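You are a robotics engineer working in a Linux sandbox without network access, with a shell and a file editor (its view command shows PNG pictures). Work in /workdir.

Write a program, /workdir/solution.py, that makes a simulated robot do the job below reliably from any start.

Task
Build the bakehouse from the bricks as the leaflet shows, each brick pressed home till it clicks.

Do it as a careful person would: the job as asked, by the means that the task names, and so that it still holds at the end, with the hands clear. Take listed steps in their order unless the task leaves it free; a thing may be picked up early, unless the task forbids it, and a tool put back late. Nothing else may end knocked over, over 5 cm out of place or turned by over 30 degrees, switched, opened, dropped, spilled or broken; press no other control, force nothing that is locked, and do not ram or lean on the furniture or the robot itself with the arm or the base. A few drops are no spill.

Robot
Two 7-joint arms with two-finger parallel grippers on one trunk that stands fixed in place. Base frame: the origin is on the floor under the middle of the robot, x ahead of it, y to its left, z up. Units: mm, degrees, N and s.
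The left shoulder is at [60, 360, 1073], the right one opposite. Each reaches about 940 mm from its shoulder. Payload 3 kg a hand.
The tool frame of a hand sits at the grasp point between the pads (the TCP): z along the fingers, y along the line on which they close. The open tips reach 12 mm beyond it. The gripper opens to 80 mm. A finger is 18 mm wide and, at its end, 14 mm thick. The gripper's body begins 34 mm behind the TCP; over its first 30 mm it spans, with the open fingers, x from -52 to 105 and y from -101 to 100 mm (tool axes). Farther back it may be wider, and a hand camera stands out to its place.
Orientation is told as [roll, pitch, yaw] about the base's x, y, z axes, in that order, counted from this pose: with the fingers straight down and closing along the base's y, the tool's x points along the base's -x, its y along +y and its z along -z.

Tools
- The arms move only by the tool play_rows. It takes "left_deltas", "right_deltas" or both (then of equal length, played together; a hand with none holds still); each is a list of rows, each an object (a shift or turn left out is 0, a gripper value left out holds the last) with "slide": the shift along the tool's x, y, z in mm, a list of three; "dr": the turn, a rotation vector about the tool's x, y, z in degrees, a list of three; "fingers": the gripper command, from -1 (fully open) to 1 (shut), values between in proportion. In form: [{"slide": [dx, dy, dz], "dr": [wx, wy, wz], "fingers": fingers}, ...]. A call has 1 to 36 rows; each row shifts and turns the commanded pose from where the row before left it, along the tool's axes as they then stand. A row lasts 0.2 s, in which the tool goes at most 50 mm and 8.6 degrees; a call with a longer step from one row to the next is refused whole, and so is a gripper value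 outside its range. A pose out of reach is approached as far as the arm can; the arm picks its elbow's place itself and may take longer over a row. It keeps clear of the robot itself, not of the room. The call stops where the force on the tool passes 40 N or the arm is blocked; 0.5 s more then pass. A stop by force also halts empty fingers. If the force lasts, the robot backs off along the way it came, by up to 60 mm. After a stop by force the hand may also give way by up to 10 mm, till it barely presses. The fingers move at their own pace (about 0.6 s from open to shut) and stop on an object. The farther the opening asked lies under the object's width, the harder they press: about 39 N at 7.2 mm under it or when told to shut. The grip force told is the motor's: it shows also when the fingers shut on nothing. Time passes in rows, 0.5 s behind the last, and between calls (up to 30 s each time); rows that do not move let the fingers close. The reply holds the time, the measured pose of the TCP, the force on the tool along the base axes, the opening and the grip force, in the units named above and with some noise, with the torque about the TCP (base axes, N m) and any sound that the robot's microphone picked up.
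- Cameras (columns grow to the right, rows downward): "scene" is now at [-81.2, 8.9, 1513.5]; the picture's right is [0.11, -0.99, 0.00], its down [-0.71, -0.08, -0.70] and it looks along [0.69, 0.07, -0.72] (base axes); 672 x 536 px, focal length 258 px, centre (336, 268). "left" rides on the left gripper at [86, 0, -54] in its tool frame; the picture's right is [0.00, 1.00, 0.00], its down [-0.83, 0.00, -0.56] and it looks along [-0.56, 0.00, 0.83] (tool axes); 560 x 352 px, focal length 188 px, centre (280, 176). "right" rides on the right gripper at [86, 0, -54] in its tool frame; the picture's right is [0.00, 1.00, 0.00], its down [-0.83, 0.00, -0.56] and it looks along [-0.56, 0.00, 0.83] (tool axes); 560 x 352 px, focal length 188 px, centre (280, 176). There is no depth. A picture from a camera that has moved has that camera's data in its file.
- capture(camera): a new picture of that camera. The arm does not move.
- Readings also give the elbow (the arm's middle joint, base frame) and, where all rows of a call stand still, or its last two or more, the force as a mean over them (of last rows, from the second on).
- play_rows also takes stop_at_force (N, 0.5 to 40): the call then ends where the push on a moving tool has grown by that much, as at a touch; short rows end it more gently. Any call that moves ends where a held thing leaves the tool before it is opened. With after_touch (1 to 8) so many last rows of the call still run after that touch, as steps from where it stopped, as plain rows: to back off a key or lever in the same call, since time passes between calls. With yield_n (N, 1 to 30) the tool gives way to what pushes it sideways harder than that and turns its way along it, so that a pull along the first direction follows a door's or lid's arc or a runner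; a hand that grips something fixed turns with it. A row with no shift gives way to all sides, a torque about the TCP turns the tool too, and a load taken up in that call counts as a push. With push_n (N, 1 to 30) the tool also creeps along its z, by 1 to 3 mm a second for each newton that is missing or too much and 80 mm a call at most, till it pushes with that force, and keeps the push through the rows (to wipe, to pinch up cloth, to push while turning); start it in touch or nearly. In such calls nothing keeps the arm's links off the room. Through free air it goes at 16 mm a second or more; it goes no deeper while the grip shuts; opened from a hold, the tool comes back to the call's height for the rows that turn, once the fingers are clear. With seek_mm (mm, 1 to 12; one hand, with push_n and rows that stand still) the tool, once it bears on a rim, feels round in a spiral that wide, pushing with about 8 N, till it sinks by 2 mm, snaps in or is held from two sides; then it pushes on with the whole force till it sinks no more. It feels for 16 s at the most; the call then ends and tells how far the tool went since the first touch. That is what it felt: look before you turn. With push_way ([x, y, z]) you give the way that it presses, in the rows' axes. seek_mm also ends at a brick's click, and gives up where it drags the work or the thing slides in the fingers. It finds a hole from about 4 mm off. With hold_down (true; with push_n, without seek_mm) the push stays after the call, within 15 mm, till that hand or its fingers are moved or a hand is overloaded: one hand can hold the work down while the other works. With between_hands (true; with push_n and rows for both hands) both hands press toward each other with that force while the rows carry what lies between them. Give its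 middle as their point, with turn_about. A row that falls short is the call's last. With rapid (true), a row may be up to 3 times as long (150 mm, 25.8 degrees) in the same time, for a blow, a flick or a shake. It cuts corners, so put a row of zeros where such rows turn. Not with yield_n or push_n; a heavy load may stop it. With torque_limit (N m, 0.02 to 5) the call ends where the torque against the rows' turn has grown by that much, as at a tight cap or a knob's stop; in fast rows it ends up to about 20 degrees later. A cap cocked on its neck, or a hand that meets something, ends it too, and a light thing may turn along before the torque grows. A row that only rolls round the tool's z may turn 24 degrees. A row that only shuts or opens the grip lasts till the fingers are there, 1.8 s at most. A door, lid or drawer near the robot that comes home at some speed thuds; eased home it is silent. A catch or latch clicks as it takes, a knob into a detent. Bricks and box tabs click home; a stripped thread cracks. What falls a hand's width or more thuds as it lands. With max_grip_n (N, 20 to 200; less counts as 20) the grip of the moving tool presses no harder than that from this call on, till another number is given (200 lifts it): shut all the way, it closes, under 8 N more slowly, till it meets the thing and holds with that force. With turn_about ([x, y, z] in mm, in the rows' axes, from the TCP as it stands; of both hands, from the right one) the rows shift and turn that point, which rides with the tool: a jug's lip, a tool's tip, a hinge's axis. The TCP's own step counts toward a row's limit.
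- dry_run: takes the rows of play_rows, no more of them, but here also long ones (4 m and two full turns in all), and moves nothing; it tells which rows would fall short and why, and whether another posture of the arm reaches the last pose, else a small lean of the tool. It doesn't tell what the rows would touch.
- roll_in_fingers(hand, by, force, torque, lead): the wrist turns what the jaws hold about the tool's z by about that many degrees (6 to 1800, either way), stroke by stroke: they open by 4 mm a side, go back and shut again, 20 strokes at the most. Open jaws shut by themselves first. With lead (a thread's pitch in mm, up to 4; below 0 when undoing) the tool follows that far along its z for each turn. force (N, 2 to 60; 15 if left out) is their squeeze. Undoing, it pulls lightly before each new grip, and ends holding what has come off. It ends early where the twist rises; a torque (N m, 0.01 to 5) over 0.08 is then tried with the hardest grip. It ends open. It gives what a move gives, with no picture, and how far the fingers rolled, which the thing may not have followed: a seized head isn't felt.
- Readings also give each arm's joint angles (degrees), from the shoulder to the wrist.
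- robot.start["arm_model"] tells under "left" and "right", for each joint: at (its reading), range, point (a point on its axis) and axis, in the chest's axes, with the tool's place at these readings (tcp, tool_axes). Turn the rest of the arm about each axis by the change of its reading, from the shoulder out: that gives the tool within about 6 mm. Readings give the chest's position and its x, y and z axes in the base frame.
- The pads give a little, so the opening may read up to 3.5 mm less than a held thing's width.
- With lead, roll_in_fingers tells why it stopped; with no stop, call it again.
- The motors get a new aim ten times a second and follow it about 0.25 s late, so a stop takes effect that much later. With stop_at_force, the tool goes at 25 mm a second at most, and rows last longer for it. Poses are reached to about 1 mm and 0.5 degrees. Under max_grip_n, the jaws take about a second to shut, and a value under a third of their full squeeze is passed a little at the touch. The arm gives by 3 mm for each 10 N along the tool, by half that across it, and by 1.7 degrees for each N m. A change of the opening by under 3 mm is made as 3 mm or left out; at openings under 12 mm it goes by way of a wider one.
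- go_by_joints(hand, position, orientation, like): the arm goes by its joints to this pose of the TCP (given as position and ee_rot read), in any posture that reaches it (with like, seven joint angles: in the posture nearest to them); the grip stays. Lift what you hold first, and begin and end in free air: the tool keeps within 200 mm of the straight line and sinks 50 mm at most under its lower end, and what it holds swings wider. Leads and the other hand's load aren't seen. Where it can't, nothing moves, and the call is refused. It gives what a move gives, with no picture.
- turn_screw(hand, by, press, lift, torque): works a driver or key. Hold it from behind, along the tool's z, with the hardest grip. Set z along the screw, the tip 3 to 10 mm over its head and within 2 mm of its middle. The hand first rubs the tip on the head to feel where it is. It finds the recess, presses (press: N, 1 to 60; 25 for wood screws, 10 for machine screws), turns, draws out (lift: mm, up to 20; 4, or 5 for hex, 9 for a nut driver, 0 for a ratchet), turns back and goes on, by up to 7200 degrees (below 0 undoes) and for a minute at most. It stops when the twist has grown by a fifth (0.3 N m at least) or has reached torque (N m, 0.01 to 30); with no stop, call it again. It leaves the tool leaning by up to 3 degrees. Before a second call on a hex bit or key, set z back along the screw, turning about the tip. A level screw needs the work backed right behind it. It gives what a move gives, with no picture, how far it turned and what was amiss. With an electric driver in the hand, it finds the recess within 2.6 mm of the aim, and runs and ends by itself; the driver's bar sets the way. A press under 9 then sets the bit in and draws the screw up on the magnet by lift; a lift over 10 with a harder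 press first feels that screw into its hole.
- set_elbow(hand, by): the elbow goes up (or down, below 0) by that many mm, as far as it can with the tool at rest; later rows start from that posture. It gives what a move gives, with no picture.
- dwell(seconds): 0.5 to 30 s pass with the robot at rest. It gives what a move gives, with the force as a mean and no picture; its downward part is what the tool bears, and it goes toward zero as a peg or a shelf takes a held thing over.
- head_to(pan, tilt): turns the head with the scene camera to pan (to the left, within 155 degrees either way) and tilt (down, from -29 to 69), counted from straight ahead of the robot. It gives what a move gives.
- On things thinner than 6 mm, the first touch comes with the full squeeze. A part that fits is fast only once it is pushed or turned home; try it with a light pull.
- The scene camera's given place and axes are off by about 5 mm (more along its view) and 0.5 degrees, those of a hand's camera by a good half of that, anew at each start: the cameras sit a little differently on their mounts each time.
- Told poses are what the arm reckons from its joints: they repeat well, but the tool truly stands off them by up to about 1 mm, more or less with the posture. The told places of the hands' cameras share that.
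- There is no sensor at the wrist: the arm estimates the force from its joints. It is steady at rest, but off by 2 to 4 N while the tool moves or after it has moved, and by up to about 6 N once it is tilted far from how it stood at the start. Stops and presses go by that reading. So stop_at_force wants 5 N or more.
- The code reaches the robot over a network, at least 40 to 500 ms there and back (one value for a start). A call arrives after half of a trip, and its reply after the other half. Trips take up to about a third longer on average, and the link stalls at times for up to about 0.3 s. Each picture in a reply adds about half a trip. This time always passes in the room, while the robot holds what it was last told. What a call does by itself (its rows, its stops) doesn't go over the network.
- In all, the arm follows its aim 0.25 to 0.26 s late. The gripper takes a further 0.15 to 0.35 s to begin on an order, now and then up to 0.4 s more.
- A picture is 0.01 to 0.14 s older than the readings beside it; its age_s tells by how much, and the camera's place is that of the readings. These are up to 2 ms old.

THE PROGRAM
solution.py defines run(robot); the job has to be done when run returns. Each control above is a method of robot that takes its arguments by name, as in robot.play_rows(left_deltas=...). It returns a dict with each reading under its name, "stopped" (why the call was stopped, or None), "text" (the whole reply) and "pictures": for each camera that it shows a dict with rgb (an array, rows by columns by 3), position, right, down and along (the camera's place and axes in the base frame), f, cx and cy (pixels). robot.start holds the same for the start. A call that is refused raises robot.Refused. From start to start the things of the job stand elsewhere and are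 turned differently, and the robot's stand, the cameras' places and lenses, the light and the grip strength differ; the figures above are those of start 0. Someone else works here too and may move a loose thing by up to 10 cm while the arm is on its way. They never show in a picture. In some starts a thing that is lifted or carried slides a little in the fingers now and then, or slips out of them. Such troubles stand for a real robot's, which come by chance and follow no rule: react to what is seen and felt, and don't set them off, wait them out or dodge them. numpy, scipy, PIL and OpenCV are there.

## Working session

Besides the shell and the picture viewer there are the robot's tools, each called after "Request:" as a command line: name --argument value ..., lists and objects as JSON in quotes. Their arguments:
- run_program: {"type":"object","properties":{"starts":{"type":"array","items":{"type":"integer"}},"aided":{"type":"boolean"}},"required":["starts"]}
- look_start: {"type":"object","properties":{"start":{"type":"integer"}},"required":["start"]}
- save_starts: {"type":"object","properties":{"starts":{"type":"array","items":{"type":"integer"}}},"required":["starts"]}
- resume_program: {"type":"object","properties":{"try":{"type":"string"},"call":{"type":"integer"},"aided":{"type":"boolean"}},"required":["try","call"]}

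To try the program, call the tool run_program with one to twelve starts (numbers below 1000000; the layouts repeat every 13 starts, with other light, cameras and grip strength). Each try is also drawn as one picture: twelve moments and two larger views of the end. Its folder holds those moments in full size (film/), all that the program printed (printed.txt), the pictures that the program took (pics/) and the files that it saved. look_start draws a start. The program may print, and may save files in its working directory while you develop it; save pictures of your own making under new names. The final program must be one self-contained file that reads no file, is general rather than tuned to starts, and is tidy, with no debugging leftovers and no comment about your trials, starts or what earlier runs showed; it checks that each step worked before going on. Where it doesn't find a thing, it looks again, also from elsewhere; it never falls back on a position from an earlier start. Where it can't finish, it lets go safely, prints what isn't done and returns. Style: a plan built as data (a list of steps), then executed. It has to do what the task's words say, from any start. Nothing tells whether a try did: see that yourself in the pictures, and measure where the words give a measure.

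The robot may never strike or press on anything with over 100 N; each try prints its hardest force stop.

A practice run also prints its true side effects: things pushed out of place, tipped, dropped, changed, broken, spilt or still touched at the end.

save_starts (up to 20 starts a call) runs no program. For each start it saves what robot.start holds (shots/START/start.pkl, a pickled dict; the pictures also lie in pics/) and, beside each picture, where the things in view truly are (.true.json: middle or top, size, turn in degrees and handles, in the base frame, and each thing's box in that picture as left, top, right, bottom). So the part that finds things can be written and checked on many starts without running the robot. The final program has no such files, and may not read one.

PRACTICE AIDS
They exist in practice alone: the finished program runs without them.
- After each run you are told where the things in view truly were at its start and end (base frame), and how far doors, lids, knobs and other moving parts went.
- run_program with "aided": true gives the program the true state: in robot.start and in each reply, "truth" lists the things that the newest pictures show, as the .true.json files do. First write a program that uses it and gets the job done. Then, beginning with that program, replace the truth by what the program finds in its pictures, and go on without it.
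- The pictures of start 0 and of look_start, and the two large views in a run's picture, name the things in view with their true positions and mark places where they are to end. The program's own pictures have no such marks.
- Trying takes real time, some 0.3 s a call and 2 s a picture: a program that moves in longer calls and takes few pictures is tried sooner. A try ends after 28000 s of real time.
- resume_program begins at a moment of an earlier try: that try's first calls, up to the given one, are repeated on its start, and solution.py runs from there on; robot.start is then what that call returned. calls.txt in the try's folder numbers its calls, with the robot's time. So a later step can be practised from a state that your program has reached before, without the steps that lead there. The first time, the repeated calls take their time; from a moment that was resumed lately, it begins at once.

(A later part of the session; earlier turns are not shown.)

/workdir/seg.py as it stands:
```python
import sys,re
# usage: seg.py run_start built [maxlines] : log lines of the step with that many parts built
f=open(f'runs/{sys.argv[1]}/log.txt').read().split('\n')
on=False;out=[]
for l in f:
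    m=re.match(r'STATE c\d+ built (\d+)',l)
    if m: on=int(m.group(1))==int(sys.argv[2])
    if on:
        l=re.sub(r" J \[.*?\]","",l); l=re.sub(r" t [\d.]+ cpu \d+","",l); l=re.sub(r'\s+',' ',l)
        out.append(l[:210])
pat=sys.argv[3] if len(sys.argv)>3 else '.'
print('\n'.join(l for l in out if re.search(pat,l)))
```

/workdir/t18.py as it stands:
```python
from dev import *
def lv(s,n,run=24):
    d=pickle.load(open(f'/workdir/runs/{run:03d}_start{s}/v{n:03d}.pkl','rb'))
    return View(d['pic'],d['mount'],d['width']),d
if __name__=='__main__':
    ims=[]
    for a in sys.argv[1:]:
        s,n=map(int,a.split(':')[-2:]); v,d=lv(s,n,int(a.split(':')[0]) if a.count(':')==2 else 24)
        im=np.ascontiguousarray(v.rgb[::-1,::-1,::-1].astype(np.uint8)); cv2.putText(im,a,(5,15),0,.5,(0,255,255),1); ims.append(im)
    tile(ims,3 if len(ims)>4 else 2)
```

View /workdir/pics/a.png

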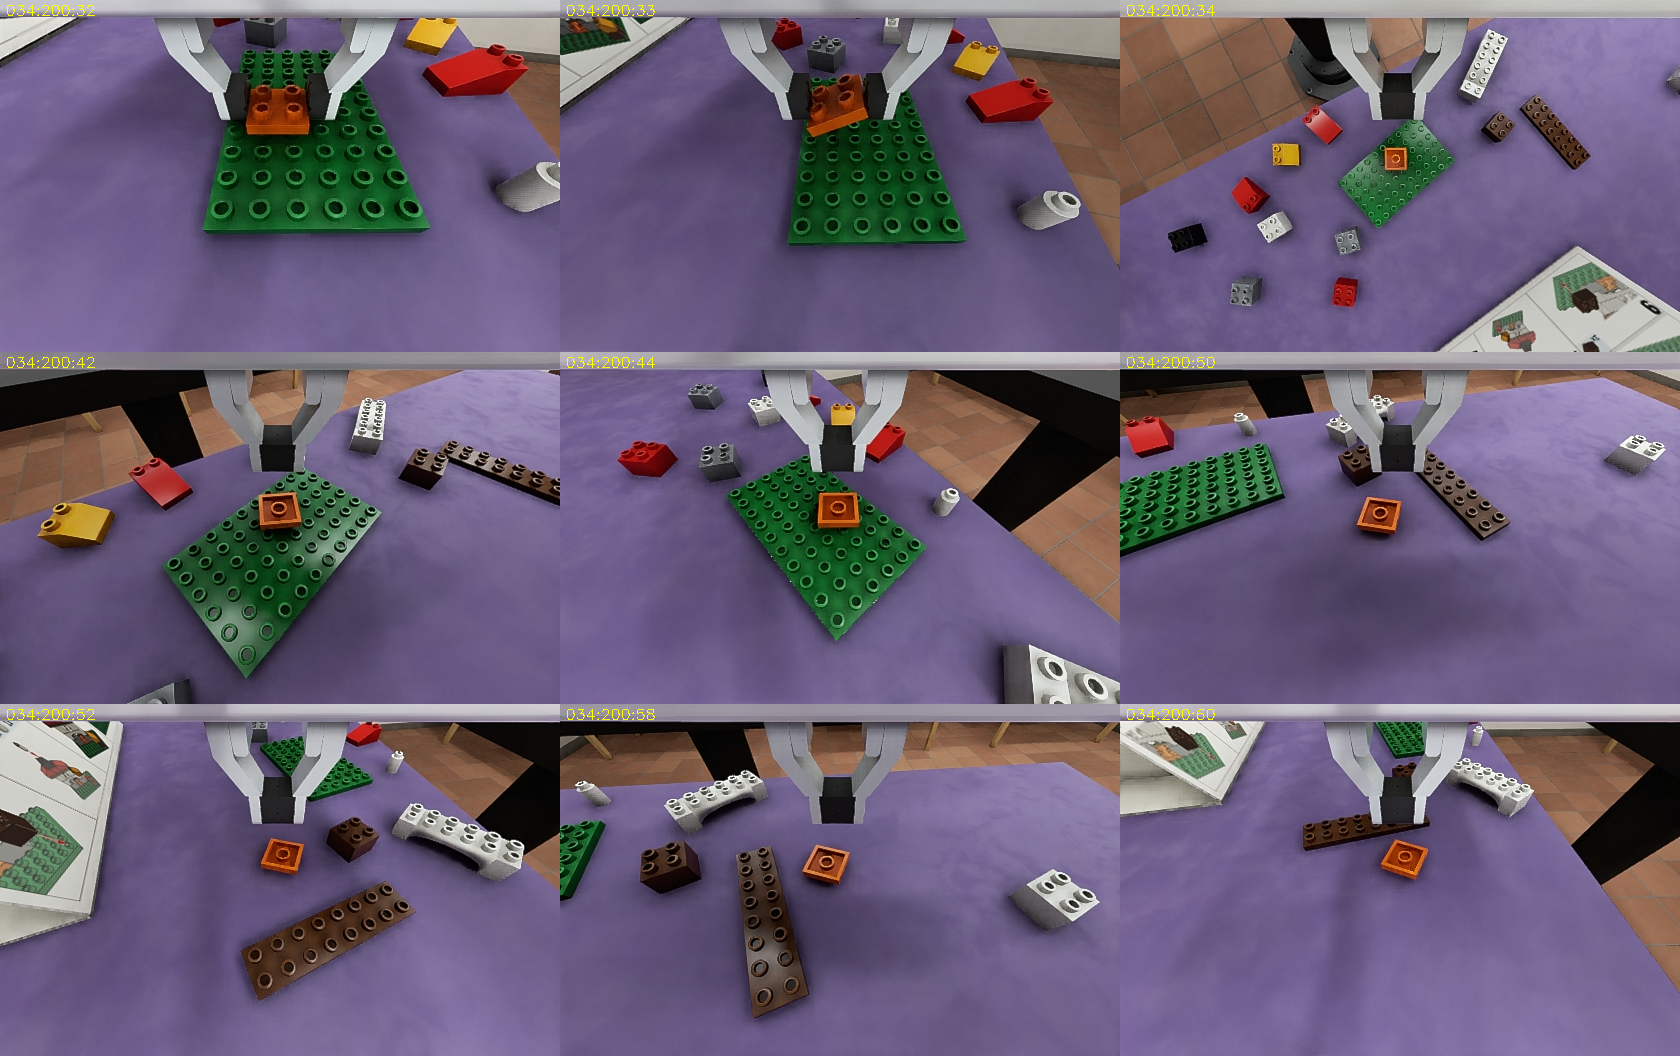

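```bash
cd /workdir && cat dev.py | head -60; grep -n "" runs/034_start200/log.txt | sed -n '330,470p' | cut -c1-200 | grep -v "max_grip\|bear"
```

```text
import glob,pickle,json,time,sys
exec(''.join(open(f).read() for f in sorted(glob.glob('/workdir/src/[a-y]_*.py'))))
np.set_printoptions(precision=2,suppress=True,linewidth=170)
TN={'green base plate':BASE,'orange two-by-two building plate':ORANGE,'grey two-by-two brick':GREY,'white two-by-six arch brick':ARCH,'white two-by-two brick':WHITE,'brown two-by-eight building plate':BEAM,'red two-by-two brick':RED,'red two-by-three sloped brick':ROOF,'black two-by-two brick':BLACK,'brown two-by-two brick':BROWN,'white round brick':ROUND,'yellow two-by-two sloped brick':YELLOW}
def truth(s):
    d={}
    for c in ['scene','left','right']:
        for t in json.load(open(f'/workdir/shots/{s}/pics/000_{c}.true.json'))['things']: d[(t['name'],tuple(t['centre']))]=t
    return [t for t in d.values() if t['name'] in TN]
FC=np.array([(0,0,0),(150,80,120),(0,180,0),(200,200,200),(0,0,255),(0,160,255)],np.uint8)
def overlay(view,parts=(),sc=1,fam=False,col=(0,255,255)):
    im=FC[view.family] if fam else view.rgb[...,::-1].astype(np.uint8).copy()
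    im=cv2.resize(im,None,fx=sc,fy=sc,interpolation=cv2.INTER_NEAREST if fam else cv2.INTER_CUBIC)
    for c in cv2.findContours(view.hand.astype(np.uint8),cv2.RETR_LIST,cv2.CHAIN_APPROX_SIMPLE)[0]: cv2.polylines(im,[((c+.5)*sc).astype(np.int32)],True,(255,200,0),1)
    for kind,at in parts:
        eye=carry(inv(at),view.eye)
        for P,n,sh in kind.faces:
            if sh in (6,7,8,9,11): continue
            for p in P[(eye-P[:,0])@n>0]: cv2.polylines(im,[np.round((view.project(carry(at,p))*sc-.5)*16).astype(np.int32)],True,col,1,cv2.LINE_AA,4)
    return np.ascontiguousarray(im[::-1,::-1])
def tile(ims,cols,name='/workdir/pics/a.png'):
    h=max(i.shape[0] for i in ims);w=max(i.shape[1] for i in ims)
    ims=[np.pad(i,((0,h-i.shape[0]),(0,w-i.shape[1]),(0,0))) for i in ims]
    while len(ims)%cols: ims.append(ims[0]*0)
    cv2.imwrite(name,np.vstack([np.hstack(ims[i:i+cols]) for i in range(0,len(ims),cols)]))
def loadv(run,n):
    d=pickle.load(open(glob.glob(f'/workdir/runs/{run:03d}_*/v{n:03d}.pkl')[0],'rb'))
    return View(d['pic'],d['mount'],d['width']),d
def crop(view,im,at,kind,sc,m=15):
    px=view.project(carry(at,kind.box));lo=np.clip(px.min(0)-m,0,None).astype(int);hi=np.minimum(px.max(0)+m,view.size).astype(int)
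    return np.ascontiguousarray(im[::-1,::-1][lo[1]*sc:hi[1]*sc,lo[0]*sc:hi[0]*sc][::-1,::-1])
330:  PUSHED gap 3.25 clicked False orange plate tool off home [ 0.4   0.78 -3.25 -0.3  -0.2   0.13]
333: PRESS left [-16.   16.   29.5]
334:  look v097 c395 left at [711.1  58.5 823.4] -75 t 914.0 cpu 118 J [8, 50, 22, 84, -21, 50, -39]
335:  measure green base plate [696.95  38.26 739.71   0.24   0.16 -74.54] 0.61
336:   play c397 l 6 {'stop_at_force': 7} at [708.4  57.2 774.6] off [-0.8   0.08  0.25  0.1  -0.2   0.16] F [-1.0, -1.0, 0.3] w 0.0  
341:  PUSHED gap 4.15 clicked False bare
342: PRESS left [-16.   16.   29.5]
343:  look v098 c404 left at [708.4  58.5 823.7] -75 t 930.9 cpu 120 J [9, 50, 21, 84, -21, 50, -38]
344:  measure green base plate [696.83  38.51 739.55   0.34   0.15 -74.5 ] 0.63
345:   play c406 l 6 {'stop_at_force': 7} at [707.8  58.4 774.1] off [ 0.23 -0.11  0.75 -0.   -0.2  -0.3 ] F [-0.9, -1.2, 0.8] w 0.0  
350:  PUSHED gap 4.35 clicked False bare
351:!! Trying again, since the orange plate didn't stay on its studs.
352:  look v099 c414 left at [671.5  76.  913.2] 155 t 952.3 cpu 121 J [-7, 31, 26, 114, -72, 6, -122]
353:MAP 739.85 [('red brick', [825.0, -116.0], 0.88, 1), ('white brick', [769.0, 496.0], 0.86, 1), ('grey brick', [758.0, -71.0], 0.9, 1), ('grey brick', [758.0, -251.0], 0.89, 1), ('long brown plate'
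354:  look v100 c416 left at [661.4  57.6 938.7] 153 t 956.6 cpu 123 J [-10, 29, 32, 116, -66, 9, -129]
355:  measure green base plate [697.36  37.94 740.34  -0.17   0.31 -74.48] 0.84
356:  look v101 c418 left at [748.8 399.6 914.1] -177 t 961.2 cpu 124 J [-29, 32, 21, 113, -60, 5, -132]
357:  look v102 c420 left at [749.9 228.9 913.5] 169 t 965.6 cpu 126 J [-18, 34, 25, 110, -63, 8, -131]
358:  look v103 c422 left at [753.3  57.5 913.8] 157 t 969.8 cpu 127 J [-7, 43, 31, 98, -61, 15, -137]
359:   play c423 l 27  at [638.4 481.2 970.7] off [ 1.97  0.27  2.3  -0.2  -0.2  -0.3 ] F [-0.7, -1.4, 0.0] w 0.0  
360:  look v104 c426 right at [ 750.7 -397.9  914.6] 177 t 984.3 cpu 128 J [-8, 29, 3, 118, -15, -2, -168]
361:  look v105 c428 right at [ 749.8 -227.8  914.8] -169 t 988.3 cpu 129 J [6, 30, 3, 116, -15, -1, -168]
362:  look v106 c430 right at [751.4 -56.1 915.6] -156 t 992.1 cpu 130 J [16, 37, 6, 103, -17, 5, -168]
363:  look v107 c433 left at [670.9  71.3 845.1] 155 t 1006.2 cpu 131 J [0, 39, 20, 111, -66, 6, -128]
364:  look v108 c435 left at [715.   48.6 823.4] 150 t 1009.1 cpu 131 J [-2, 57, 38, 80, -38, 56, -166]
365:  look v109 c437 left at [670.3  41.7 845.5] -160 t 1012.8 cpu 131 J [18, 37, 12, 104, -62, 32, -82]
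366:  look v110 c439 left at [710.2  63.2 822.5] -116 t 1016.5 cpu 132 J [6, 50, 23, 84, -22, 50, -79]
367:  look v111 c441 left at [695.   31.  845.8] -70 t 1020.1 cpu 132 J [30, 69, 6, 40, -23, 96, -34]
368:  look v112 c443 left at [697.3  58.6 823. ] -25 t 1023.8 cpu 132 J [19, 46, 8, 88, -8, 46, 4]
369:  look v113 c445 left at [703.   45.1 823.7] 70 t 1028.2 cpu 132 J [34, 48, -10, 85, 10, 48, 90]
370:!! Standing the fallen orange plate up.
371:   play c447 l 12 {'stop_at_force': 7} at [706.2  53.6 766.6] off [-0.66 -0.19 -0.27  0.11  0.    0.24] F [-0.6, -0.7, 2.7] w 40.0  
373:  look v114 c451 left at [781.9 234.8 790.5] -105 t 1053.3 cpu 138 J [-19, 66, 34, 68, 2, 60, -107]
374:   play c452 l 10 {'stop_at_force': 7} at [782.5 234.6 761.1] off [-1.25 -0.03 -1.96 -0.01  0.1   0.14] F [-4.3, -1.3, 3.5] w 31.3  
377:  look v115 c457 left at [741.3 232.1 843. ] 169 t 1065.3 cpu 139 J [-11, 40, 17, 108, -60, 6, -133]
378:  look v116 c459 left at [789.8 222.3 820.4] 164 t 1068.2 cpu 139 J [-13, 59, 35, 74, -36, 58, -168]
379:  look v117 c461 left at [748. 203. 843.] -145 t 1071.9 cpu 139 J [7, 40, 8, 100, -58, 32, -84]
380:  look v118 c463 left at [782.2 234.8 820.9] -101 t 1075.6 cpu 139 J [-4, 53, 19, 79, -19, 52, -81]
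381:  look v119 c465 left at [757.  202.7 847.3] -55 t 1079.2 cpu 139 J [17, 68, 3, 43, -20, 94, -34]
382:  look v120 c467 left at [770.3 226.5 821.3] -10 t 1082.8 cpu 140 J [6, 49, 6, 83, -6, 48, 3]
383:  look v121 c469 left at [778.7 215.2 821. ] 85 t 1087.4 cpu 140 J [20, 51, -12, 79, 12, 50, 90]
384:!! Standing the fallen orange plate up.
385:   play c471 l 11 {'stop_at_force': 7} at [775.9 213.  758.5] off [ 0.41 -0.2   0.6  -0.25  0.1   0.08] F [-2.2, -1.5, -0.3] w 41.0  
387:  look v122 c475 left at [753.1 372.1 790.6] 74 t 1113.8 cpu 146 J [-23, 67, 19, 62, 26, 80, 51]
388:   play c476 l 10 {'stop_at_force': 7} at [752.8 371.4 759.8] off [ 1.43  0.47 -0.37  0.    0.   -0.09] F [-3.3, -1.9, 1.3] w 31.0  
391:  look v123 c482 left at [711.  359.4 843. ] -180 t 1131.1 cpu 147 J [-27, 36, 20, 114, -75, 6, -120]
392:  look v124 c484 left at [759.6 358.6 821.3] 175 t 1134.0 cpu 147 J [-32, 54, 40, 88, -41, 54, -163]
393:  look v125 c486 left at [723.  332.2 843.1] -135 t 1137.7 cpu 147 J [-10, 35, 15, 109, -66, 33, -78]
394:  look v126 c488 left at [750.2 369.6 821.8] -90 t 1141.2 cpu 147 J [-23, 47, 26, 92, -26, 48, -76]
395:  look v127 c490 left at [769.3 331.9 946.9] -45 t 1145.4 cpu 147 J [3, 62, 12, 38, -28, 106, -35]
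396:  look v128 c492 left at [739.8 359.3 820.7] 0 t 1149.6 cpu 148 J [-12, 43, 14, 95, -14, 44, 8]
397:  look v129 c494 left at [751.5 349.7 820.4] 95 t 1154.1 cpu 148 J [4, 44, -4, 92, 3, 45, 94]
398:!! Standing the fallen orange plate up.
399:   play c497 l 12 {'stop_at_force': 7} at [742.4 349.2 755.2] off [-1.16 -0.74 -0.    0.05 -0.2  -0.21] F [-1.3, 0.2, 1.0] w 40.7  
401:  look v130 c501 left at [740.5 367.6 790. ] -134 t 1179.8 cpu 153 J [-31, 73, 46, 59, -21, 85, -130]
402:   play c502 l 10 {'stop_at_force': 7} at [740.7 367.3 760.9] off [-1.14 -0.2  -1.72  0.16 -0.2  -0.21] F [-4.3, -2.1, 4.7] w 31.3  
405:  look v131 c507 left at [696.3 359.2 843.9] -180 t 1190.4 cpu 153 J [-38, 38, 32, 116, -86, 11, -113]
406:  look v132 c509 left at [745.8 359.5 820.9] 175 t 1193.4 cpu 154 J [-37, 55, 46, 91, -47, 55, -160]
407:  look v133 c511 left at [707.8 332.6 843. ] -135 t 1197.1 cpu 154 J [-20, 35, 26, 112, -74, 36, -73]
408:  look v134 c513 left at [735.  370.4 820.9] -90 t 1200.8 cpu 154 J [-30, 48, 34, 95, -34, 48, -71]
409:  look v135 c515 left at [762.9 332.  919.4] -45 t 1204.8 cpu 154 J [-2, 60, 20, 48, -33, 100, -31]
410:  look v136 c517 left at [725.9 360.3 821.7] 0 t 1208.8 cpu 154 J [-19, 42, 21, 99, -20, 43, 12]
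411:  look v137 c519 left at [736.4 350.5 820.8] 95 t 1213.4 cpu 154 J [-2, 41, 3, 96, -3, 43, 97]
412:!! Standing the fallen orange plate up.
413:   play c521 l 11 {'stop_at_force': 7} at [722.7 352.  755.9] off [ 0.28 -0.56  0.84 -0.28  0.3  -0.31] F [-1.7, -0.2, 0.1] w 40.7  
415:  look v138 c525 left at [720.1 384.4 789.1] 92 t 1236.0 cpu 160 J [-39, 57, 32, 90, 26, 55, 57]
416:   play c526 l 10 {'stop_at_force': 7} at [719.7 386.  760.1] off [ 1.18  0.55 -2.28 -0.06  0.   -0.28] F [-5.4, -0.3, 4.9] w 31.0  
419:   play c530 l 36  at [684.3 373.8 928.6] off [-1.93  1.12  1.56 -0.07  0.34  0.47] F [-1.2, -1.7, 1.7] w 0.0  
420:  look v139 c533 left at [681.  374.  842.7] -178 t 1255.0 cpu 161 J [-46, 39, 38, 118, -93, 14, -109]
421:  look v140 c535 left at [729.8 374.  820.2] 176 t 1257.9 cpu 161 J [-42, 55, 50, 95, -50, 54, -157]
422:  look v141 c537 left at [693.7 347.6 843.3] -133 t 1261.6 cpu 161 J [-27, 35, 32, 114, -78, 38, -70]
423:  look v142 c539 left at [719.3 385.4 820.9] -88 t 1265.2 cpu 162 J [-36, 47, 39, 99, -38, 48, -68]
424:  look v143 c541 left at [748.3 348.9 890.6] -43 t 1268.9 cpu 162 J [-7, 57, 24, 59, -35, 95, -27]
425:  look v144 c543 left at [710.  375.5 820.2] 2 t 1272.6 cpu 162 J [-25, 41, 26, 103, -25, 42, 16]
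426:  look v145 c545 left at [721.3 365.7 820.9] 97 t 1277.2 cpu 162 J [-8, 39, 8, 101, -7, 40, 101]
427:!! Standing the fallen orange plate up.
428:   play c547 l 11 {'stop_at_force': 7} at [719.6 366.2 756. ] off [ 0.26  0.4   0.41  0.23  0.1  -0.2 ] F [-3.0, -2.3, 0.2] w 40.0  
430:  look v146 c551 left at [727.1 366.4 788.7] -133 t 1298.4 cpu 167 J [-39, 76, 57, 66, -32, 84, -124]
431:   play c552 l 9 {'stop_at_force': 7} at [726.8 367.8 760. ] off [-1.04 -0.86 -1.89 -0.06 -0.   -0.1 ] F [-1.6, -1.9, 3.2] w 31.3  
434:STATE c555 built 0 next orange plate
435:  look v147 c558 left at [653.9 342.7 879.6] 98 t 1316.0 cpu 169 J [-67, 66, 59, 139, 164, 84, -144]
436:   play c559 l 36  at [659.4 347.3 931.4] off [-21.05  -2.84 -12.23 -38.75 107.94 115.37] F [-4.4, -2.6, 0.3] w 0.0  ['left hand out of reach, approached as far as the arm can: row 12 (row 12: joi
437:   play c560 RAISED at [659.4 347.3 931.4] None
438:!! Trying again, since the left arm refused a move (row 13 steps farther than a row can; nothing moved).
439:MAP 739.85 [('red brick', [825.0, -116.0], 0.91, 1), ('white brick', [768.0, 497.0], 0.88, 1), ('grey brick', [759.0, -72.0], 0.89, 1), ('grey brick', [758.0, -248.0], 0.9, 1), ('long brown plate'
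440:STATE c560 built 0 next orange plate
441:   play c561 l 18  at [657.9 347.  973.8] off [ -87.48 -101.66   -0.8    65.36  -41.43  -59.72] F [-2.6, -1.1, -0.2] w 0.0  ['left hand out of reach, approached as far as the arm can: row 4 (row 4
442:!! Trying again, since the left hand didn't get where it was sent.
443:MAP 739.85 [('red brick', [825.0, -116.0], 0.91, 1), ('white brick', [768.0, 497.0], 0.88, 1), ('grey brick', [759.0, -72.0], 0.89, 1), ('grey brick', [758.0, -248.0], 0.9, 1), ('long brown plate'
444:STATE c561 built 0 next orange plate
445:   play c562 l 17  at [656.8 348.2 973.6] off [ -85.9  -101.25   -0.6    64.9   -41.33  -59.69] F [-3.5, -2.2, -0.3] w 0.0  ['left hand out of reach, approached as far as the arm can: row 3 (row 3
446:!! Trying again, since the left hand didn't get where it was sent.
447:MAP 739.85 [('red brick', [825.0, -116.0], 0.91, 1), ('white brick', [768.0, 497.0], 0.88, 1), ('grey brick', [759.0, -72.0], 0.89, 1), ('grey brick', [758.0, -248.0], 0.9, 1), ('long brown plate'
448:STATE c562 built 0 next orange plate
449:   play c563 l 17  at [655.7 348.9 974.6] off [ -84.6  -101.26   -1.6    64.3   -41.25  -59.64] F [-3.3, -0.8, -0.5] w 0.0  ['left hand out of reach, approached as far as the arm can: row 3 (row 3
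450:!! Trying again, since the left hand didn't get where it was sent.
451:MAP 739.85 [('red brick', [825.0, -116.0], 0.91, 1), ('white brick', [768.0, 497.0], 0.88, 1), ('grey brick', [759.0, -72.0], 0.89, 1), ('grey brick', [758.0, -248.0], 0.9, 1), ('long brown plate'
452:STATE c563 built 0 next orange plate
453:   play c564 l 17  at [654.7 349.2 974.7] off [ -83.6  -101.55   -1.7    63.9   -40.75  -59.91] F [-2.8, -1.9, 0.0] w 0.0  ['left hand out of reach, approached as far as the arm can: row 3 (row 3:
454:!! Trying again, since the left hand didn't get where it was sent.
455:MAP 739.85 [('red brick', [825.0, -116.0], 0.91, 1), ('white brick', [768.0, 497.0], 0.88, 1), ('grey brick', [759.0, -72.0], 0.89, 1), ('grey brick', [758.0, -248.0], 0.9, 1), ('long brown plate'
456:STATE c564 built 0 next orange plate
457:   play c565 l 17  at [653.9 349.3 974.7] off [ -82.87 -101.91   -1.7    63.79  -40.75  -60.02] F [-1.8, -1.4, 0.2] w 0.0  ['left hand out of reach, approached as far as the arm can: row 3 (row 3:
458:!! Trying again, since the left hand didn't get where it was sent.
459:MAP 739.85 [('red brick', [825.0, -116.0], 0.91, 1), ('white brick', [768.0, 497.0], 0.88, 1), ('grey brick', [759.0, -72.0], 0.89, 1), ('grey brick', [758.0, -248.0], 0.9, 1), ('long brown plate'
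460:   play c566 l 17  at [652.6 350.2 975.9] off [ -81.29 -101.86   -2.9    63.27  -40.73  -59.94] F [-3.7, -2.1, 0.0] w 0.0  ['left hand out of reach, approached as far as the arm can: row 3 (row 3:
461:!! Trying again, since the left hand didn't get where it was sent.
462:MAP 739.85 [('red brick', [825.0, -116.0], 0.91, 1), ('white brick', [768.0, 497.0], 0.88, 1), ('grey brick', [759.0, -72.0], 0.89, 1), ('grey brick', [758.0, -248.0], 0.9, 1), ('long brown plate'
463:   play c567 l 17  at [651.7 351.  975.8] off [ -80.1  -101.68   -2.8    62.88  -40.41  -59.44] F [-2.4, -1.8, -1.1] w 0.0  ['left hand out of reach, approached as far as the arm can: row 3 (row 3
464:!! Trying again, since the left hand didn't get where it was sent.
465:MAP 739.85 [('red brick', [825.0, -116.0], 0.91, 1), ('white brick', [768.0, 497.0], 0.88, 1), ('grey brick', [759.0, -72.0], 0.89, 1), ('grey brick', [758.0, -248.0], 0.9, 1), ('long brown plate'
466:   play c568 l 17  at [650.7 351.  975.6] off [ -79.26 -102.22   -2.6    62.42  -40.32  -59.42] F [-3.3, -1.6, -0.5] w 0.0  ['left hand out of reach, approached as far as the arm can: row 3 (row 3
467:!! Trying again, since the left hand didn't get where it was sent.
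468:MAP 739.85 [('red brick', [825.0, -116.0], 0.91, 1), ('white brick', [768.0, 497.0], 0.88, 1), ('grey brick', [759.0, -72.0], 0.89, 1), ('grey brick', [758.0, -248.0], 0.9, 1), ('long brown plate'
469:   play c569 l 17  at [649.7 352.3 975.8] off [ -77.71 -101.68   -2.8    61.87  -40.17  -59.43] F [-2.7, -1.8, -0.1] w 0.0  ['left hand out of reach, approached as far as the arm can: row 3 (row 3
470:!! Trying again, since the left hand didn't get where it was sent.
```

```bash
cd /workdir && python seg.py 034_start204 12 | grep -v "max_grip" | head -110
```

```text
STATE c509 built 12 next white round brick
 play c510 l 27 at [636.5 480.2 973.6] off [ 2.91 -1.77 -0.6 -0. -0.2 -0.3 ] F [0.6, -0.3, -1.2] w 41.0 
 look v108 c513 right at [587.9 -54.7 811.1] 2
 look v109 c515 right at [587.3 -54.9 914.5] -150
 examine x -> white round brick [587.99 -52.19 739.39 0. 0. 14.41] 0.31 
 look v110 c518 left at [588.1 -52.2 813.2] -16
 look v111 c520 left at [556.4 -27.7 914.2] 142
 examine x -> white round brick [587.86 -52.5 739.59 0. 0. 4.12] 0.22 
 look v112 c523 right at [587.9 -52.1 814. ] 4
 look v113 c525 right at [587.3 -53.4 914. ] -150
 examine x -> white round brick [587.08 -52.21 740.11 0. 0. 7.36] 0.25 
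PERFORM Carry right white round brick [587.08 -52.21 7.36] tilt 0 step
 play c527 r 9 {'stop_at_force': 7} at [587.4 -52.3 759.1] off [-0.3 -0.13 -0.35 0.1 -0.1 0.26] F [0.0, 0.5, -0.4] w 25.0 
 look v114 c530 right at [587.2 -52.1 793.5] 7
 load [ 0.08 0.01 -0. 0. -0. -0. ] 0.55
 look v115 c532 right at [ 693.6 -106.5 900.9] 60
 measure green base plate [ 668.87 -115. 739.03 -0.8 0.34 -88.74] 0.69
 load [-1.15 -0.03 -0. 0. 0. -0. ] 0.65
 seat: part off [-2.41 -0.11 32.9 -0.1 0. -1.26]
 play c534 r 8 {'stop_at_force': 7} at [ 694.7 -104.7 875. ] off [ 0.31 -0.21 0.5 -0. 0.1 -0.24] F [-1.4, -0.2, -0.9] w 14.8 
 look v116 c535 right at [ 694.7 -104.7 875. ] 62
 measure green base plate [ 669.7 -113.8 739.24 0.12 0.3 -88.99] 0.69
 load [-0.76 -0.02 -0. 0. -0. 0. ] 0.59
 seat: part off [ 0.34 -0.18 7. -0. 0.1 0.49]
 settled [ 0.15 0.18 -0.2 0.1 0.3 -0.11]
 bear c541 r 9 at [ 694.9 -104.8 872.1] off [ -1.77 -1.69 -11.48 0.3 -0.42 -0.11] F [-3.7, 0.3, 18.0] w 14.8 
 bear c542 r 4 at [ 694.7 -104.8 872. ] off [ -2.98 -2.46 -15.1 0.5 -0.72 -0.11] F [-0.9, -0.4, 22.4] w 14.8 
 bear c543 r 3 at [ 694.9 -104.5 871.8] off [ -3.76 -2.78 -17.26 0.6 -0.72 -0.1 ] F [-2.3, -0.8, 27.2] w 14.8 
 RUB 0.7 2.2
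 bear c544 r 9 at [ 694.5 -104.6 871.7] off [-0.57 -0.41 -2.32 0.1 -0.22 -0.11] F [-2.4, 1.8, 4.0] w 14.8 
 bear c545 r 35 at [ 695.3 -105.6 871.7] off [-0.09 -1.6 -2.32 0. -0.22 -0.11] F [2.4, 0.7, 1.8] w 14.8 
 bear c546 r 5 at [ 695.1 -105.6 871.7] off [-1.16 -2.27 -8.38 0.3 -0.52 -0.11] F [3.4, 2.3, 12.4] w 14.8 
 bear c547 r 5 at [ 695.2 -105.6 871.5] off [ -2.52 -3.29 -15. 0.4 -0.62 -0.11] F [2.4, 0.8, 22.2] w 14.8 
 bear c548 r 4 at [ 695.1 -105. 867.8] off [ -3.41 -3.22 -13.77 0.4 -0.72 -0.11] F [4.2, 1.9, 19.8] w 15.1 
 bear c549 r 8 at [ 694.2 -104.8 868. ] off [ 0.24 0.1 -0.06 -0.1 -0.12 -0.11] F [-0.4, 2.3, -3.0] w 15.1 
 PUSHED gap 0.0 clicked False white round brick tool off home [-0.04 0.22 -0. -0.1 -0.3 0.11]
 play c552 r 2 at [ 694.3 -105.2 912.1] off [ 0.54 -0.18 0.83 -0.1 -0.12 -0.11] F [-1.0, 1.8, -2.4] w 25.2 ['heard: thud']
 PRESS right [ -8. 24. 144.7]
 look v117 c554 right at [ 694. -105.7 939.1] 91
 measure green base plate [ 663.54 -118.26 739.11 -0.21 -0.53 -89.18] 0.65
 play c556 r 6 {'stop_at_force': 7} at [ 687.2 -109.6 889.9] off [-0.33 0.22 0.05 -0.1 0.1 0.12] F [-0.5, 0.4, 1.1] w 0.0 
 bear c557 r 8 at [ 685.7 -111. 877. ] off [ 0.24 -0.02 0.03 -0. 0.1 0.12] F [-1.2, -0.2, 0.1] w 0.0 
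 bear c558 r 3 at [ 687.4 -110.1 877.4] off [ 0.18 0.02 -0.35 -0. 0.1 0.12] F [-0.7, 0.5, -2.2] w 0.0 
 PUSHED gap -7.05 clicked False bare
 PRESS right [ -8. 24. 144.7]
 look v118 c561 right at [ 688. -110.3 939.4] 91
 measure green base plate [ 664.33 -119.03 739.59 -0.21 -0.89 -89.17] 0.71
 play c563 r 6 {'stop_at_force': 7} at [ 688.1 -111. 890.5] off [ 0.32 0.12 -0.55 -0. 0.1 0.12] F [-2.5, 1.2, -0.4] w 0.0 
 bear c564 r 9 at [ 686.8 -111.9 876.8] off [ 0.39 -0.32 -0.38 -0. 0.1 0.12] F [-1.8, 1.6, -1.1] w 0.0 
 bear c565 r 4 at [ 688.1 -111.1 876.8] off [ 0.42 0.12 -0.55 -0. 0.1 0.12] F [-2.1, -0.5, -1.3] w 0.0 
 PUSHED gap -7.65 clicked False bare
!! Trying again, since the white round brick didn't stay on its studs.
MAP 739.75 [('yellow slope', [861.0, -451.0], 0.87, 1)]
 look v119 c568 right at [ 627.1 -133.9 940.1] -158
 measure green base plate [ 663.6 -118.3 739.21 -0.17 -0.45 -89.08] 0.65
 measure green base plate None
 look v120 c571 left at [750.6 397.2 914.7] -177
 look v121 c573 left at [750.3 227. 914. ] 169
 look v122 c575 left at [753.3 55.4 914.3] 156
 look v123 c578 right at [ 750.2 -397.9 914.9] 177
 look v124 c580 right at [ 751.2 -227.8 915.2] -169
 look v125 c582 right at [754.4 -56.5 915.3] -157
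 look v126 c584 right at [ 926.1 -304.1 838. ] -176
 look v127 c586 right at [ 856.8 -307.2 814.8] -171
 look v128 c588 right at [ 916.3 -278. 838. ] 139
 look v129 c590 right at [ 857.7 -317.2 815.4] 94
 look v130 c592 right at [ 771.4 -292.5 836.9] 48
 look v131 c594 right at [ 857.4 -308.1 815.4] 4
 look v132 c596 right at [ 857.6 -299.4 814.5] -92
!! Standing the fallen white round brick up.
!! Trying again, since the white round brick lies where no grip gets at it.
 look v133 c600 right at [ 818. -302.5 914.6] -176
MAP 739.75 [('yellow slope', [861.0, -451.0], 0.9, 1), ('unknown thing', [965.0, -301.0], 0.29, 0)]
 look v134 c602 right at [ 627. -133. 939.9] -159
 measure green base plate [ 663.47 -118.2 739.22 -0.25 -0.35 -89.15] 0.64
 measure green base plate None
 look v135 c605 left at [690.4 444.2 914.2] -172
 look v136 c607 left at [689.7 274.7 914. ] 172
 look v137 c609 left at [693. 104.6 914.2] 158
 look v138 c612 right at [ 689.8 -444.4 914.1] 172
 look v139 c614 right at [ 690.9 -275.2 915.1] -173
 look v140 c616 right at [ 693.8 -104.2 914.9] -158
 look v141 c618 right at [ 926.9 -303.6 837.5] -176
 look v142 c620 right at [ 856.8 -307.4 814.7] -172
 look v143 c622 right at [ 916.2 -278. 838. ] 138
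 look v144 c624 right at [ 857.6 -316.6 815. ] 94
 look v145 c626 right at [ 771.6 -292.4 837. ] 48
 look v146 c628 right at [ 857.4 -308.4 814.9] 4
 look v147 c630 right at [ 857.7 -299.8 814.6] -91
!! Standing the fallen white round brick up.
!! Trying again, since the white round brick lies where no grip gets at it.
 look v148 c634 right at [ 818.2 -302.5 914.7] -176
MAP 739.75 [('yellow slope', [861.0, -451.0], 0.91, 1), ('white round brick', [965.0, -302.0], 0.32, 1)]
 look v149 c636 right at [ 627.3 -132.6 939.3] -158
 measure green base plate [ 663.89 -118.38 739.7 -0.25 -0.56 -89.12] 0.64
 measure green base plate None
 look v150 c639 left at [655.1 493.3 914.3] -167
 look v151 c641 left at [668.5 320.1 914.2] 177
 look v152 c643 left at [642.2 152.8 913.4] 161
 look v153 c646 right at [ 654.9 -493.9 914.2] 167
 look v154 c648 right at [ 669.3 -320.1 914.5] -177
 look v155 c650 right at [ 643.1 -152.3 914.8] -160
STATE c650 built 12 next white round brick
 look v156 c653 left at [750.4 398.1 913.9] -177
 look v157 c655 left at [751.2 227.5 914.1] 169
 look v158 c657 left at [753.6 56. 914.2] 156
 look v159 c660 right at [ 750.8 -397.4 915.3] 177
 look v160 c662 right at [ 751.1 -227.1 914.6] -169
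 look v161 c664 right at [754.4 -55.6 915.5] -157
 look v162 c667 left at [689.6 443.9 914. ] -172
```

```bash
cd /workdir && grep -n "" runs/034_start210/log.txt | sed -n '/PERFORM Drag right green/,/PERFORM Carry left orange/p' | cut -c1-330
```

```text
52:PERFORM Drag right green base plate [ 748.27 -118.66  -89.4 ] tilt 0 [-80.  20.   0.]
53:   play c55 r 8 {'stop_at_force': 7} at [ 748.6 -118.6  762.2] off [-0.22 -0.26 -1.55  0.    0.    0.3 ] F [-1.0, -0.5, 4.7] w 56.2  
54:   play c56 r 3 {'push_n': 7} at [ 748.9 -118.4  762.2] off [-0.54 -0.42 -1.55  0.    0.    0.3 ] F [-1.8, -1.2, 7.2] w 55.9  
55:   play c57 r 17 {'push_n': 7} at [669.2 -98.5 762.4] off [-0.06 -0.31 -0.2  -0.   -0.1  -0.  ] F [1.8, -2.6, 6.0] w 55.9  
56:   play c58 r 2  at [667.1 -98.5 803.6] off [1.05 1.82 3.8  0.   0.2  0.  ] F [-1.7, -0.2, 0.8] w 56.2  
57:  look v021 c61 right at [ 631.8 -114.4  939.6] -157 t 144.6 cpu 33 J [6, 18, 10, 129, -51, -2, -137]
58:  measure green base plate [669.55 -99.18 739.72  -0.28   0.   -88.86] 0.79
59:STATE c61 built 0 next orange plate
60:  look v022 c63 right at [ 858.8 -133.9  820.8] -179 t 149.8 cpu 35 J [12, 60, 4, 73, -40, 16, -132]
61:  examine x -> white arch [ 887.14 -134.5   738.83    0.      0.    -74.79] 0.33 
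62:PERFORM Drag right white arch [ 887.14 -134.5   -74.79] tilt 35 [-110.    0.    0.]
63:   play c65 r 8 {'stop_at_force': 7} at [ 888.  -134.8  777.9] off [ 1.63  0.07 -0.75 -0.17 -0.2   0.25] F [-1.0, 0.6, 3.9] w 0.0  
64:   play c66 r 3 {'push_n': 7} at [ 888.1 -134.7  777.8] off [ 1.63 -0.05 -0.62 -0.12 -0.1   0.17] F [-1.6, 0.2, 6.4] w 0.0  
65:   play c67 r 23 {'push_n': 7} at [ 779.  -134.1  778.3] off [ 0.87 -0.81 -0.    0.04  0.2   0.08] F [0.9, 0.7, 8.6] w 0.0  
66:   play c68 r 2  at [ 778.  -133.8  819. ] off [-3.33 -0.02  2.92 -0.09 -0.2  -0.16] F [0.3, 0.5, 0.6] w 0.0  
67:STATE c69 built 0 next orange plate
68:  look v023 c72 left at [883.5 183.6 797. ] 153 t 177.9 cpu 38 J [-3, 68, 20, 68, -15, 14, -194]
69:  examine x -> long brown plate [931.2  143.18 738.31   0.     0.   -28.16] 0.46 
70:PERFORM Carry left long brown plate [931.2  143.18 -28.16] tilt 35 [750.    90.   151.84]
71:   play c74 l 9 {'stop_at_force': 7} at [910.4 154.8 761.3] off [ 3.21 -0.43 -4.28 -0.05  0.1  -0.21] F [0.0, 1.7, -0.7] w 40.0 stopped in row 9 (left hand): the force on the tool changed by as much 
72:!! Trying again, since the fingers met something beside the long brown plate.
73:   play c75 l 1 {'max_grip_n': 20} at [910.4 154.7 761.3] off [ 0.04  0.09  0.03  0.   -0.    0.  ] F [0.1, 1.6, -0.8] w 40.0  
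74:   play c76 l 1 {'max_grip_n': 200} at [910.4 154.6 761.5] off [ 0.19  0.18 -0.11  0.43 -0.1   0.25] F [0.2, 0.9, -1.1] w 48.0  
75:  look v024 c79 left at [870.7 163.2 914. ] 166 t 188.6 cpu 39 J [5, 50, 10, 79, -19, 16, -168]
76:MAP 739.55 [('grey brick', [886.0, -269.0], 0.85, 1), ('white arch', [778.0, -134.0], 0.84, 1), ('long brown plate', [931.0, 143.0], 0.83, 1), ('white round brick', [795.0, 189.0], 0.82, 1), ('red brick', [801.0, -407.0], 0.83, 1), ('orange plate', [739.0, 214.0], 0.85, 1), ('grey brick', [726.0, -349.0], 0.83, 1), ('yellow s
77:  look v025 c82 right at [ 632.2 -115.   937.9] -157 t 201.6 cpu 40 J [14, 18, 3, 131, -37, -4, -149]
78:  measure green base plate [669.48 -98.78 739.99  -0.28  -0.45 -88.91] 0.77
79:  look v026 c85 left at [655.2 493.8 916.3] -168 t 213.7 cpu 41 J [-11, 19, -4, 136, -13, -10, -168]
80:  look v027 c87 left at [668.5 319.1 914.6] 176 t 216.6 cpu 42 J [6, 19, -5, 135, -16, -10, -166]
81:  look v028 c89 left at [641.3 152.6 913.3] 160 t 219.7 cpu 42 J [22, 20, -6, 134, -20, -9, -162]
82:  look v029 c92 right at [ 655.3 -495.   915.2] 167 t 231.8 cpu 43 J [-12, 19, -5, 135, -21, -10, -161]
83:  look v030 c94 right at [ 668.4 -320.6  914.4] -176 t 235.4 cpu 44 J [5, 19, -6, 135, -24, -10, -159]
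84:  look v031 c96 right at [ 641.9 -153.6  913.2] -160 t 239.1 cpu 45 J [20, 20, -6, 133, -27, -9, -156]
85:STATE c96 built 0 next orange plate
86:  look v032 c99 left at [737.  213.9 810.1] -18 t 251.4 cpu 47 J [33, 48, -25, 91, 25, 46, -20]
87:  examine x -> orange plate [737.39 216.16 739.07   0.     0.   -17.13] 0.3 
88:PERFORM Carry left orange plate [737.39 216.16 -17.13] tilt 0 step
```

```bash
cd /workdir && python t18.py 034:204:115 034:204:116 034:204:117 034:204:119 034:204:123 034:204:127 034:204:129 034:204:131 034:204:133; cp pics/a.png pics/b.png; python t18.py 034:210:22 034:210:23 034:210:24 034:210:28; grep -n "beam\|long brown" runs/034_start210/log.txt | grep -o "^[0-9]*:.\{0,60\}\|('long brown plate[^)]*)" | head -30; python seg.py 034_start210 6 | grep -v "max_grip\|look v" | head -40
```

```text
48:MAP 739.55 [('grey brick', [887.0, -268.0], 0.82, 1), ('whit
('long brown plate', [912.0, 169.0], 0.78, 1)
69:  examine x -> long brown plate [931.2  143.18 738.31   0.  
70:PERFORM Carry left long brown plate [931.2  143.18 -28.16] t
72:!! Trying again, since the fingers met something beside the 
76:MAP 739.55 [('grey brick', [886.0, -269.0], 0.85, 1), ('whit
('long brown plate', [931.0, 143.0], 0.83, 1)
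253:STATE c252 built 6 next long brown plate
272:STATE c281 built 6 next long brown plate
284:STATE c294 built 6 next long brown plate
296:STATE c307 built 6 next long brown plate
310:STATE c322 built 6 next long brown plate
317:!! Trying again, since there is no way to get at the long br
318:MAP 739.55 [('red brick', [798.0, -406.0], 0.91, 1), ('yello
('long brown plate', [946.0, 125.0], 0.68, 1)
319:STATE c335 built 6 next long brown plate
326:!! Trying again, since there is no way to get at the long br
328:STATE c349 built 6 next long brown plate
341:!! Trying again, since there is no way to get at the long br
342:MAP 739.55 [('red brick', [798.0, -406.0], 0.92, 1), ('yello
('long brown plate', [947.0, 125.0], 0.44, 1)
343:STATE c377 built 6 next long brown plate
357:!! Trying again, since there is no way to get at the long br
358:MAP 739.55 [('red brick', [798.0, -406.0], 0.92, 1), ('yello
('long brown plate', [945.0, 126.0], 0.81, 1)
('long brown plate', [949.0, 156.0], 0.15, 0)
359:STATE c406 built 6 next long brown plate
366:!! Trying again, since there is no way to get at the long br
367:MAP 739.55 [('red brick', [798.0, -406.0], 0.93, 1), ('yello
('long brown plate', [947.0, 125.0], 0.68, 1)
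STATE c252 built 6 next long brown plate
 play c258 l 9 at [751.4 55.6 912.7] off [-2.38 1.21 0.59 -0.07 -0.4 0.11] F [1.9, -0.9, -0.7] w 0.0 
 examine x -> white round brick [795.03 188.97 738.95 0. 0. 5.75] 0.27 
PERFORM Carry left white round brick [795.03 188.97 5.75] tilt 0 [780. 195. 5.75]
 play c272 l 8 {'stop_at_force': 7} at [794. 189.3 758.4] off [ 0.99 0.43 0.15 0. 0.2 -0.15] F [-0.3, -0.8, -0.2] w 25.0 
 load [ 0.63 -0.05 -0. 0. 0. -0. ] 0.58
 play c278 l 10 {'stop_at_force': 7} at [778.6 196. 758.7] off [-0.42 1.08 -1.7 0.1 0.1 -0.15] F [0.2, -0.7, 3.7] w 14.8 
STATE c281 built 6 next long brown plate
 examine x -> white round brick [779.53 195.8 739.44 0. 0. 4.96] 0.31 
PERFORM Carry left white round brick [779.53 195.8 4.96] tilt 0 [780. 210. 34.96]
 play c285 l 8 {'stop_at_force': 7} at [779.2 194.8 758.5] off [ 0.41 -0.97 0.05 -0.3 -0.4 -0.04] F [-0.3, -0.9, -0.5] w 25.0 
 load [ 1.18 -0.09 -0. -0. 0. -0. ] 0.57
 play c291 l 10 {'stop_at_force': 7} at [779.2 209.4 758.4] off [-0.6 -0.13 -1.49 -0.1 -0.1 -0.24] F [-1.0, 1.1, 2.5] w 14.8 
STATE c294 built 6 next long brown plate
 examine x -> white round brick [779.22 209.9 739.4 0. 0. 11.71] 0.33 
PERFORM Carry left white round brick [779.22 209.9 11.71] tilt 0 [765. 210. 176.71]
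 play c298 l 9 {'stop_at_force': 7} at [779.3 211.2 757.5] off [-0.93 0.92 1.05 -0.1 -0.1 -0.09] F [0.7, -0.1, 0.1] w 25.0 
 load [ 0.82 -0.02 0. -0. -0. 0. ] 0.64
 play c304 l 9 {'stop_at_force': 7} at [765.8 209.6 757.4] off [ 0.04 0.33 -1.6 0. 0.1 0.21] F [0.1, -0.2, 2.3] w 14.8 
STATE c307 built 6 next long brown plate
 examine x -> white round brick [765.26 208.91 739.73 0. 0. 174.85] 0.33 
 examine x -> white round brick [765.57 209.26 740.49 0. 0. -15.46] 0.33 
PERFORM Carry left white round brick [765.57 209.26 -15.46] tilt 0 [ 750. 210. -165.46]
 play c313 l 9 {'stop_at_force': 7} at [765.2 209.7 759. ] off [-0.24 -0.52 -0.45 0.3 0.1 0.24] F [-0.5, -0.2, -0.2] w 25.0 
 load [ 0.34 -0.23 -0. -0. -0. 0. ] 0.66
 play c319 l 10 {'stop_at_force': 7} at [750.4 208.8 759. ] off [-0.03 1.03 -1.5 -0.1 0.1 -0.16] F [-0.5, 0.2, 0.6] w 14.7 
STATE c322 built 6 next long brown plate
!! Trying again, since there is no way to get at the long brown plate.
MAP 739.55 [('red brick', [798.0, -406.0], 0.91, 1), ('yellow slope', [688.0, -264.0], 0.9, 1), ('red slope', [679.0, -425.0], 0.89, 1), ('brown brick', [657.0, 266.0], 0.89, 1), ('red slope', [601.0, -415.0], 
STATE c335 built 6 next long brown plate
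!! Trying again, since there is no way to get at the long brown plate.
MAP 739.55 [('red brick', [798.0, -406.0], 0.92, 1), ('yellow slope', [688.0, -264.0], 0.92, 1), ('red slope', [679.0, -425.0], 0.91, 1), ('brown brick', [657.0, 266.0], 0.9, 1), ('red slope', [601.0, -415.0], 
STATE c349 built 6 next long brown plate
!! Trying again, since there is no way to get at the long brown plate.
MAP 739.55 [('red brick', [798.0, -406.0], 0.92, 1), ('yellow slope', [688.0, -264.0], 0.92, 1), ('red slope', [679.0, -425.0], 0.91, 1), ('brown brick', [657.0, 266.0], 0.91, 1), ('red slope', [602.0, -418.0],
STATE c377 built 6 next long brown plate
 play c399 l 27 at [637.9 478.2 972.1] off [ 0.78 -2.65 0.9 0.2 -0. -0.2 ] F [0.6, -0.2, -1.4] w 0.0 
!! Trying again, since there is no way to get at the long brown plate.
MAP 739.55 [('red brick', [798.0, -406.0], 0.92, 1), ('yellow slope', [688.0, -264.0], 0.92, 1), ('red slope', [679.0, -425.0], 0.92, 1), ('brown brick', [657.0, 266.0], 0.91, 1), ('red slope', [602.0, -417.0],
STATE c406 built 6 next long brown plate
```

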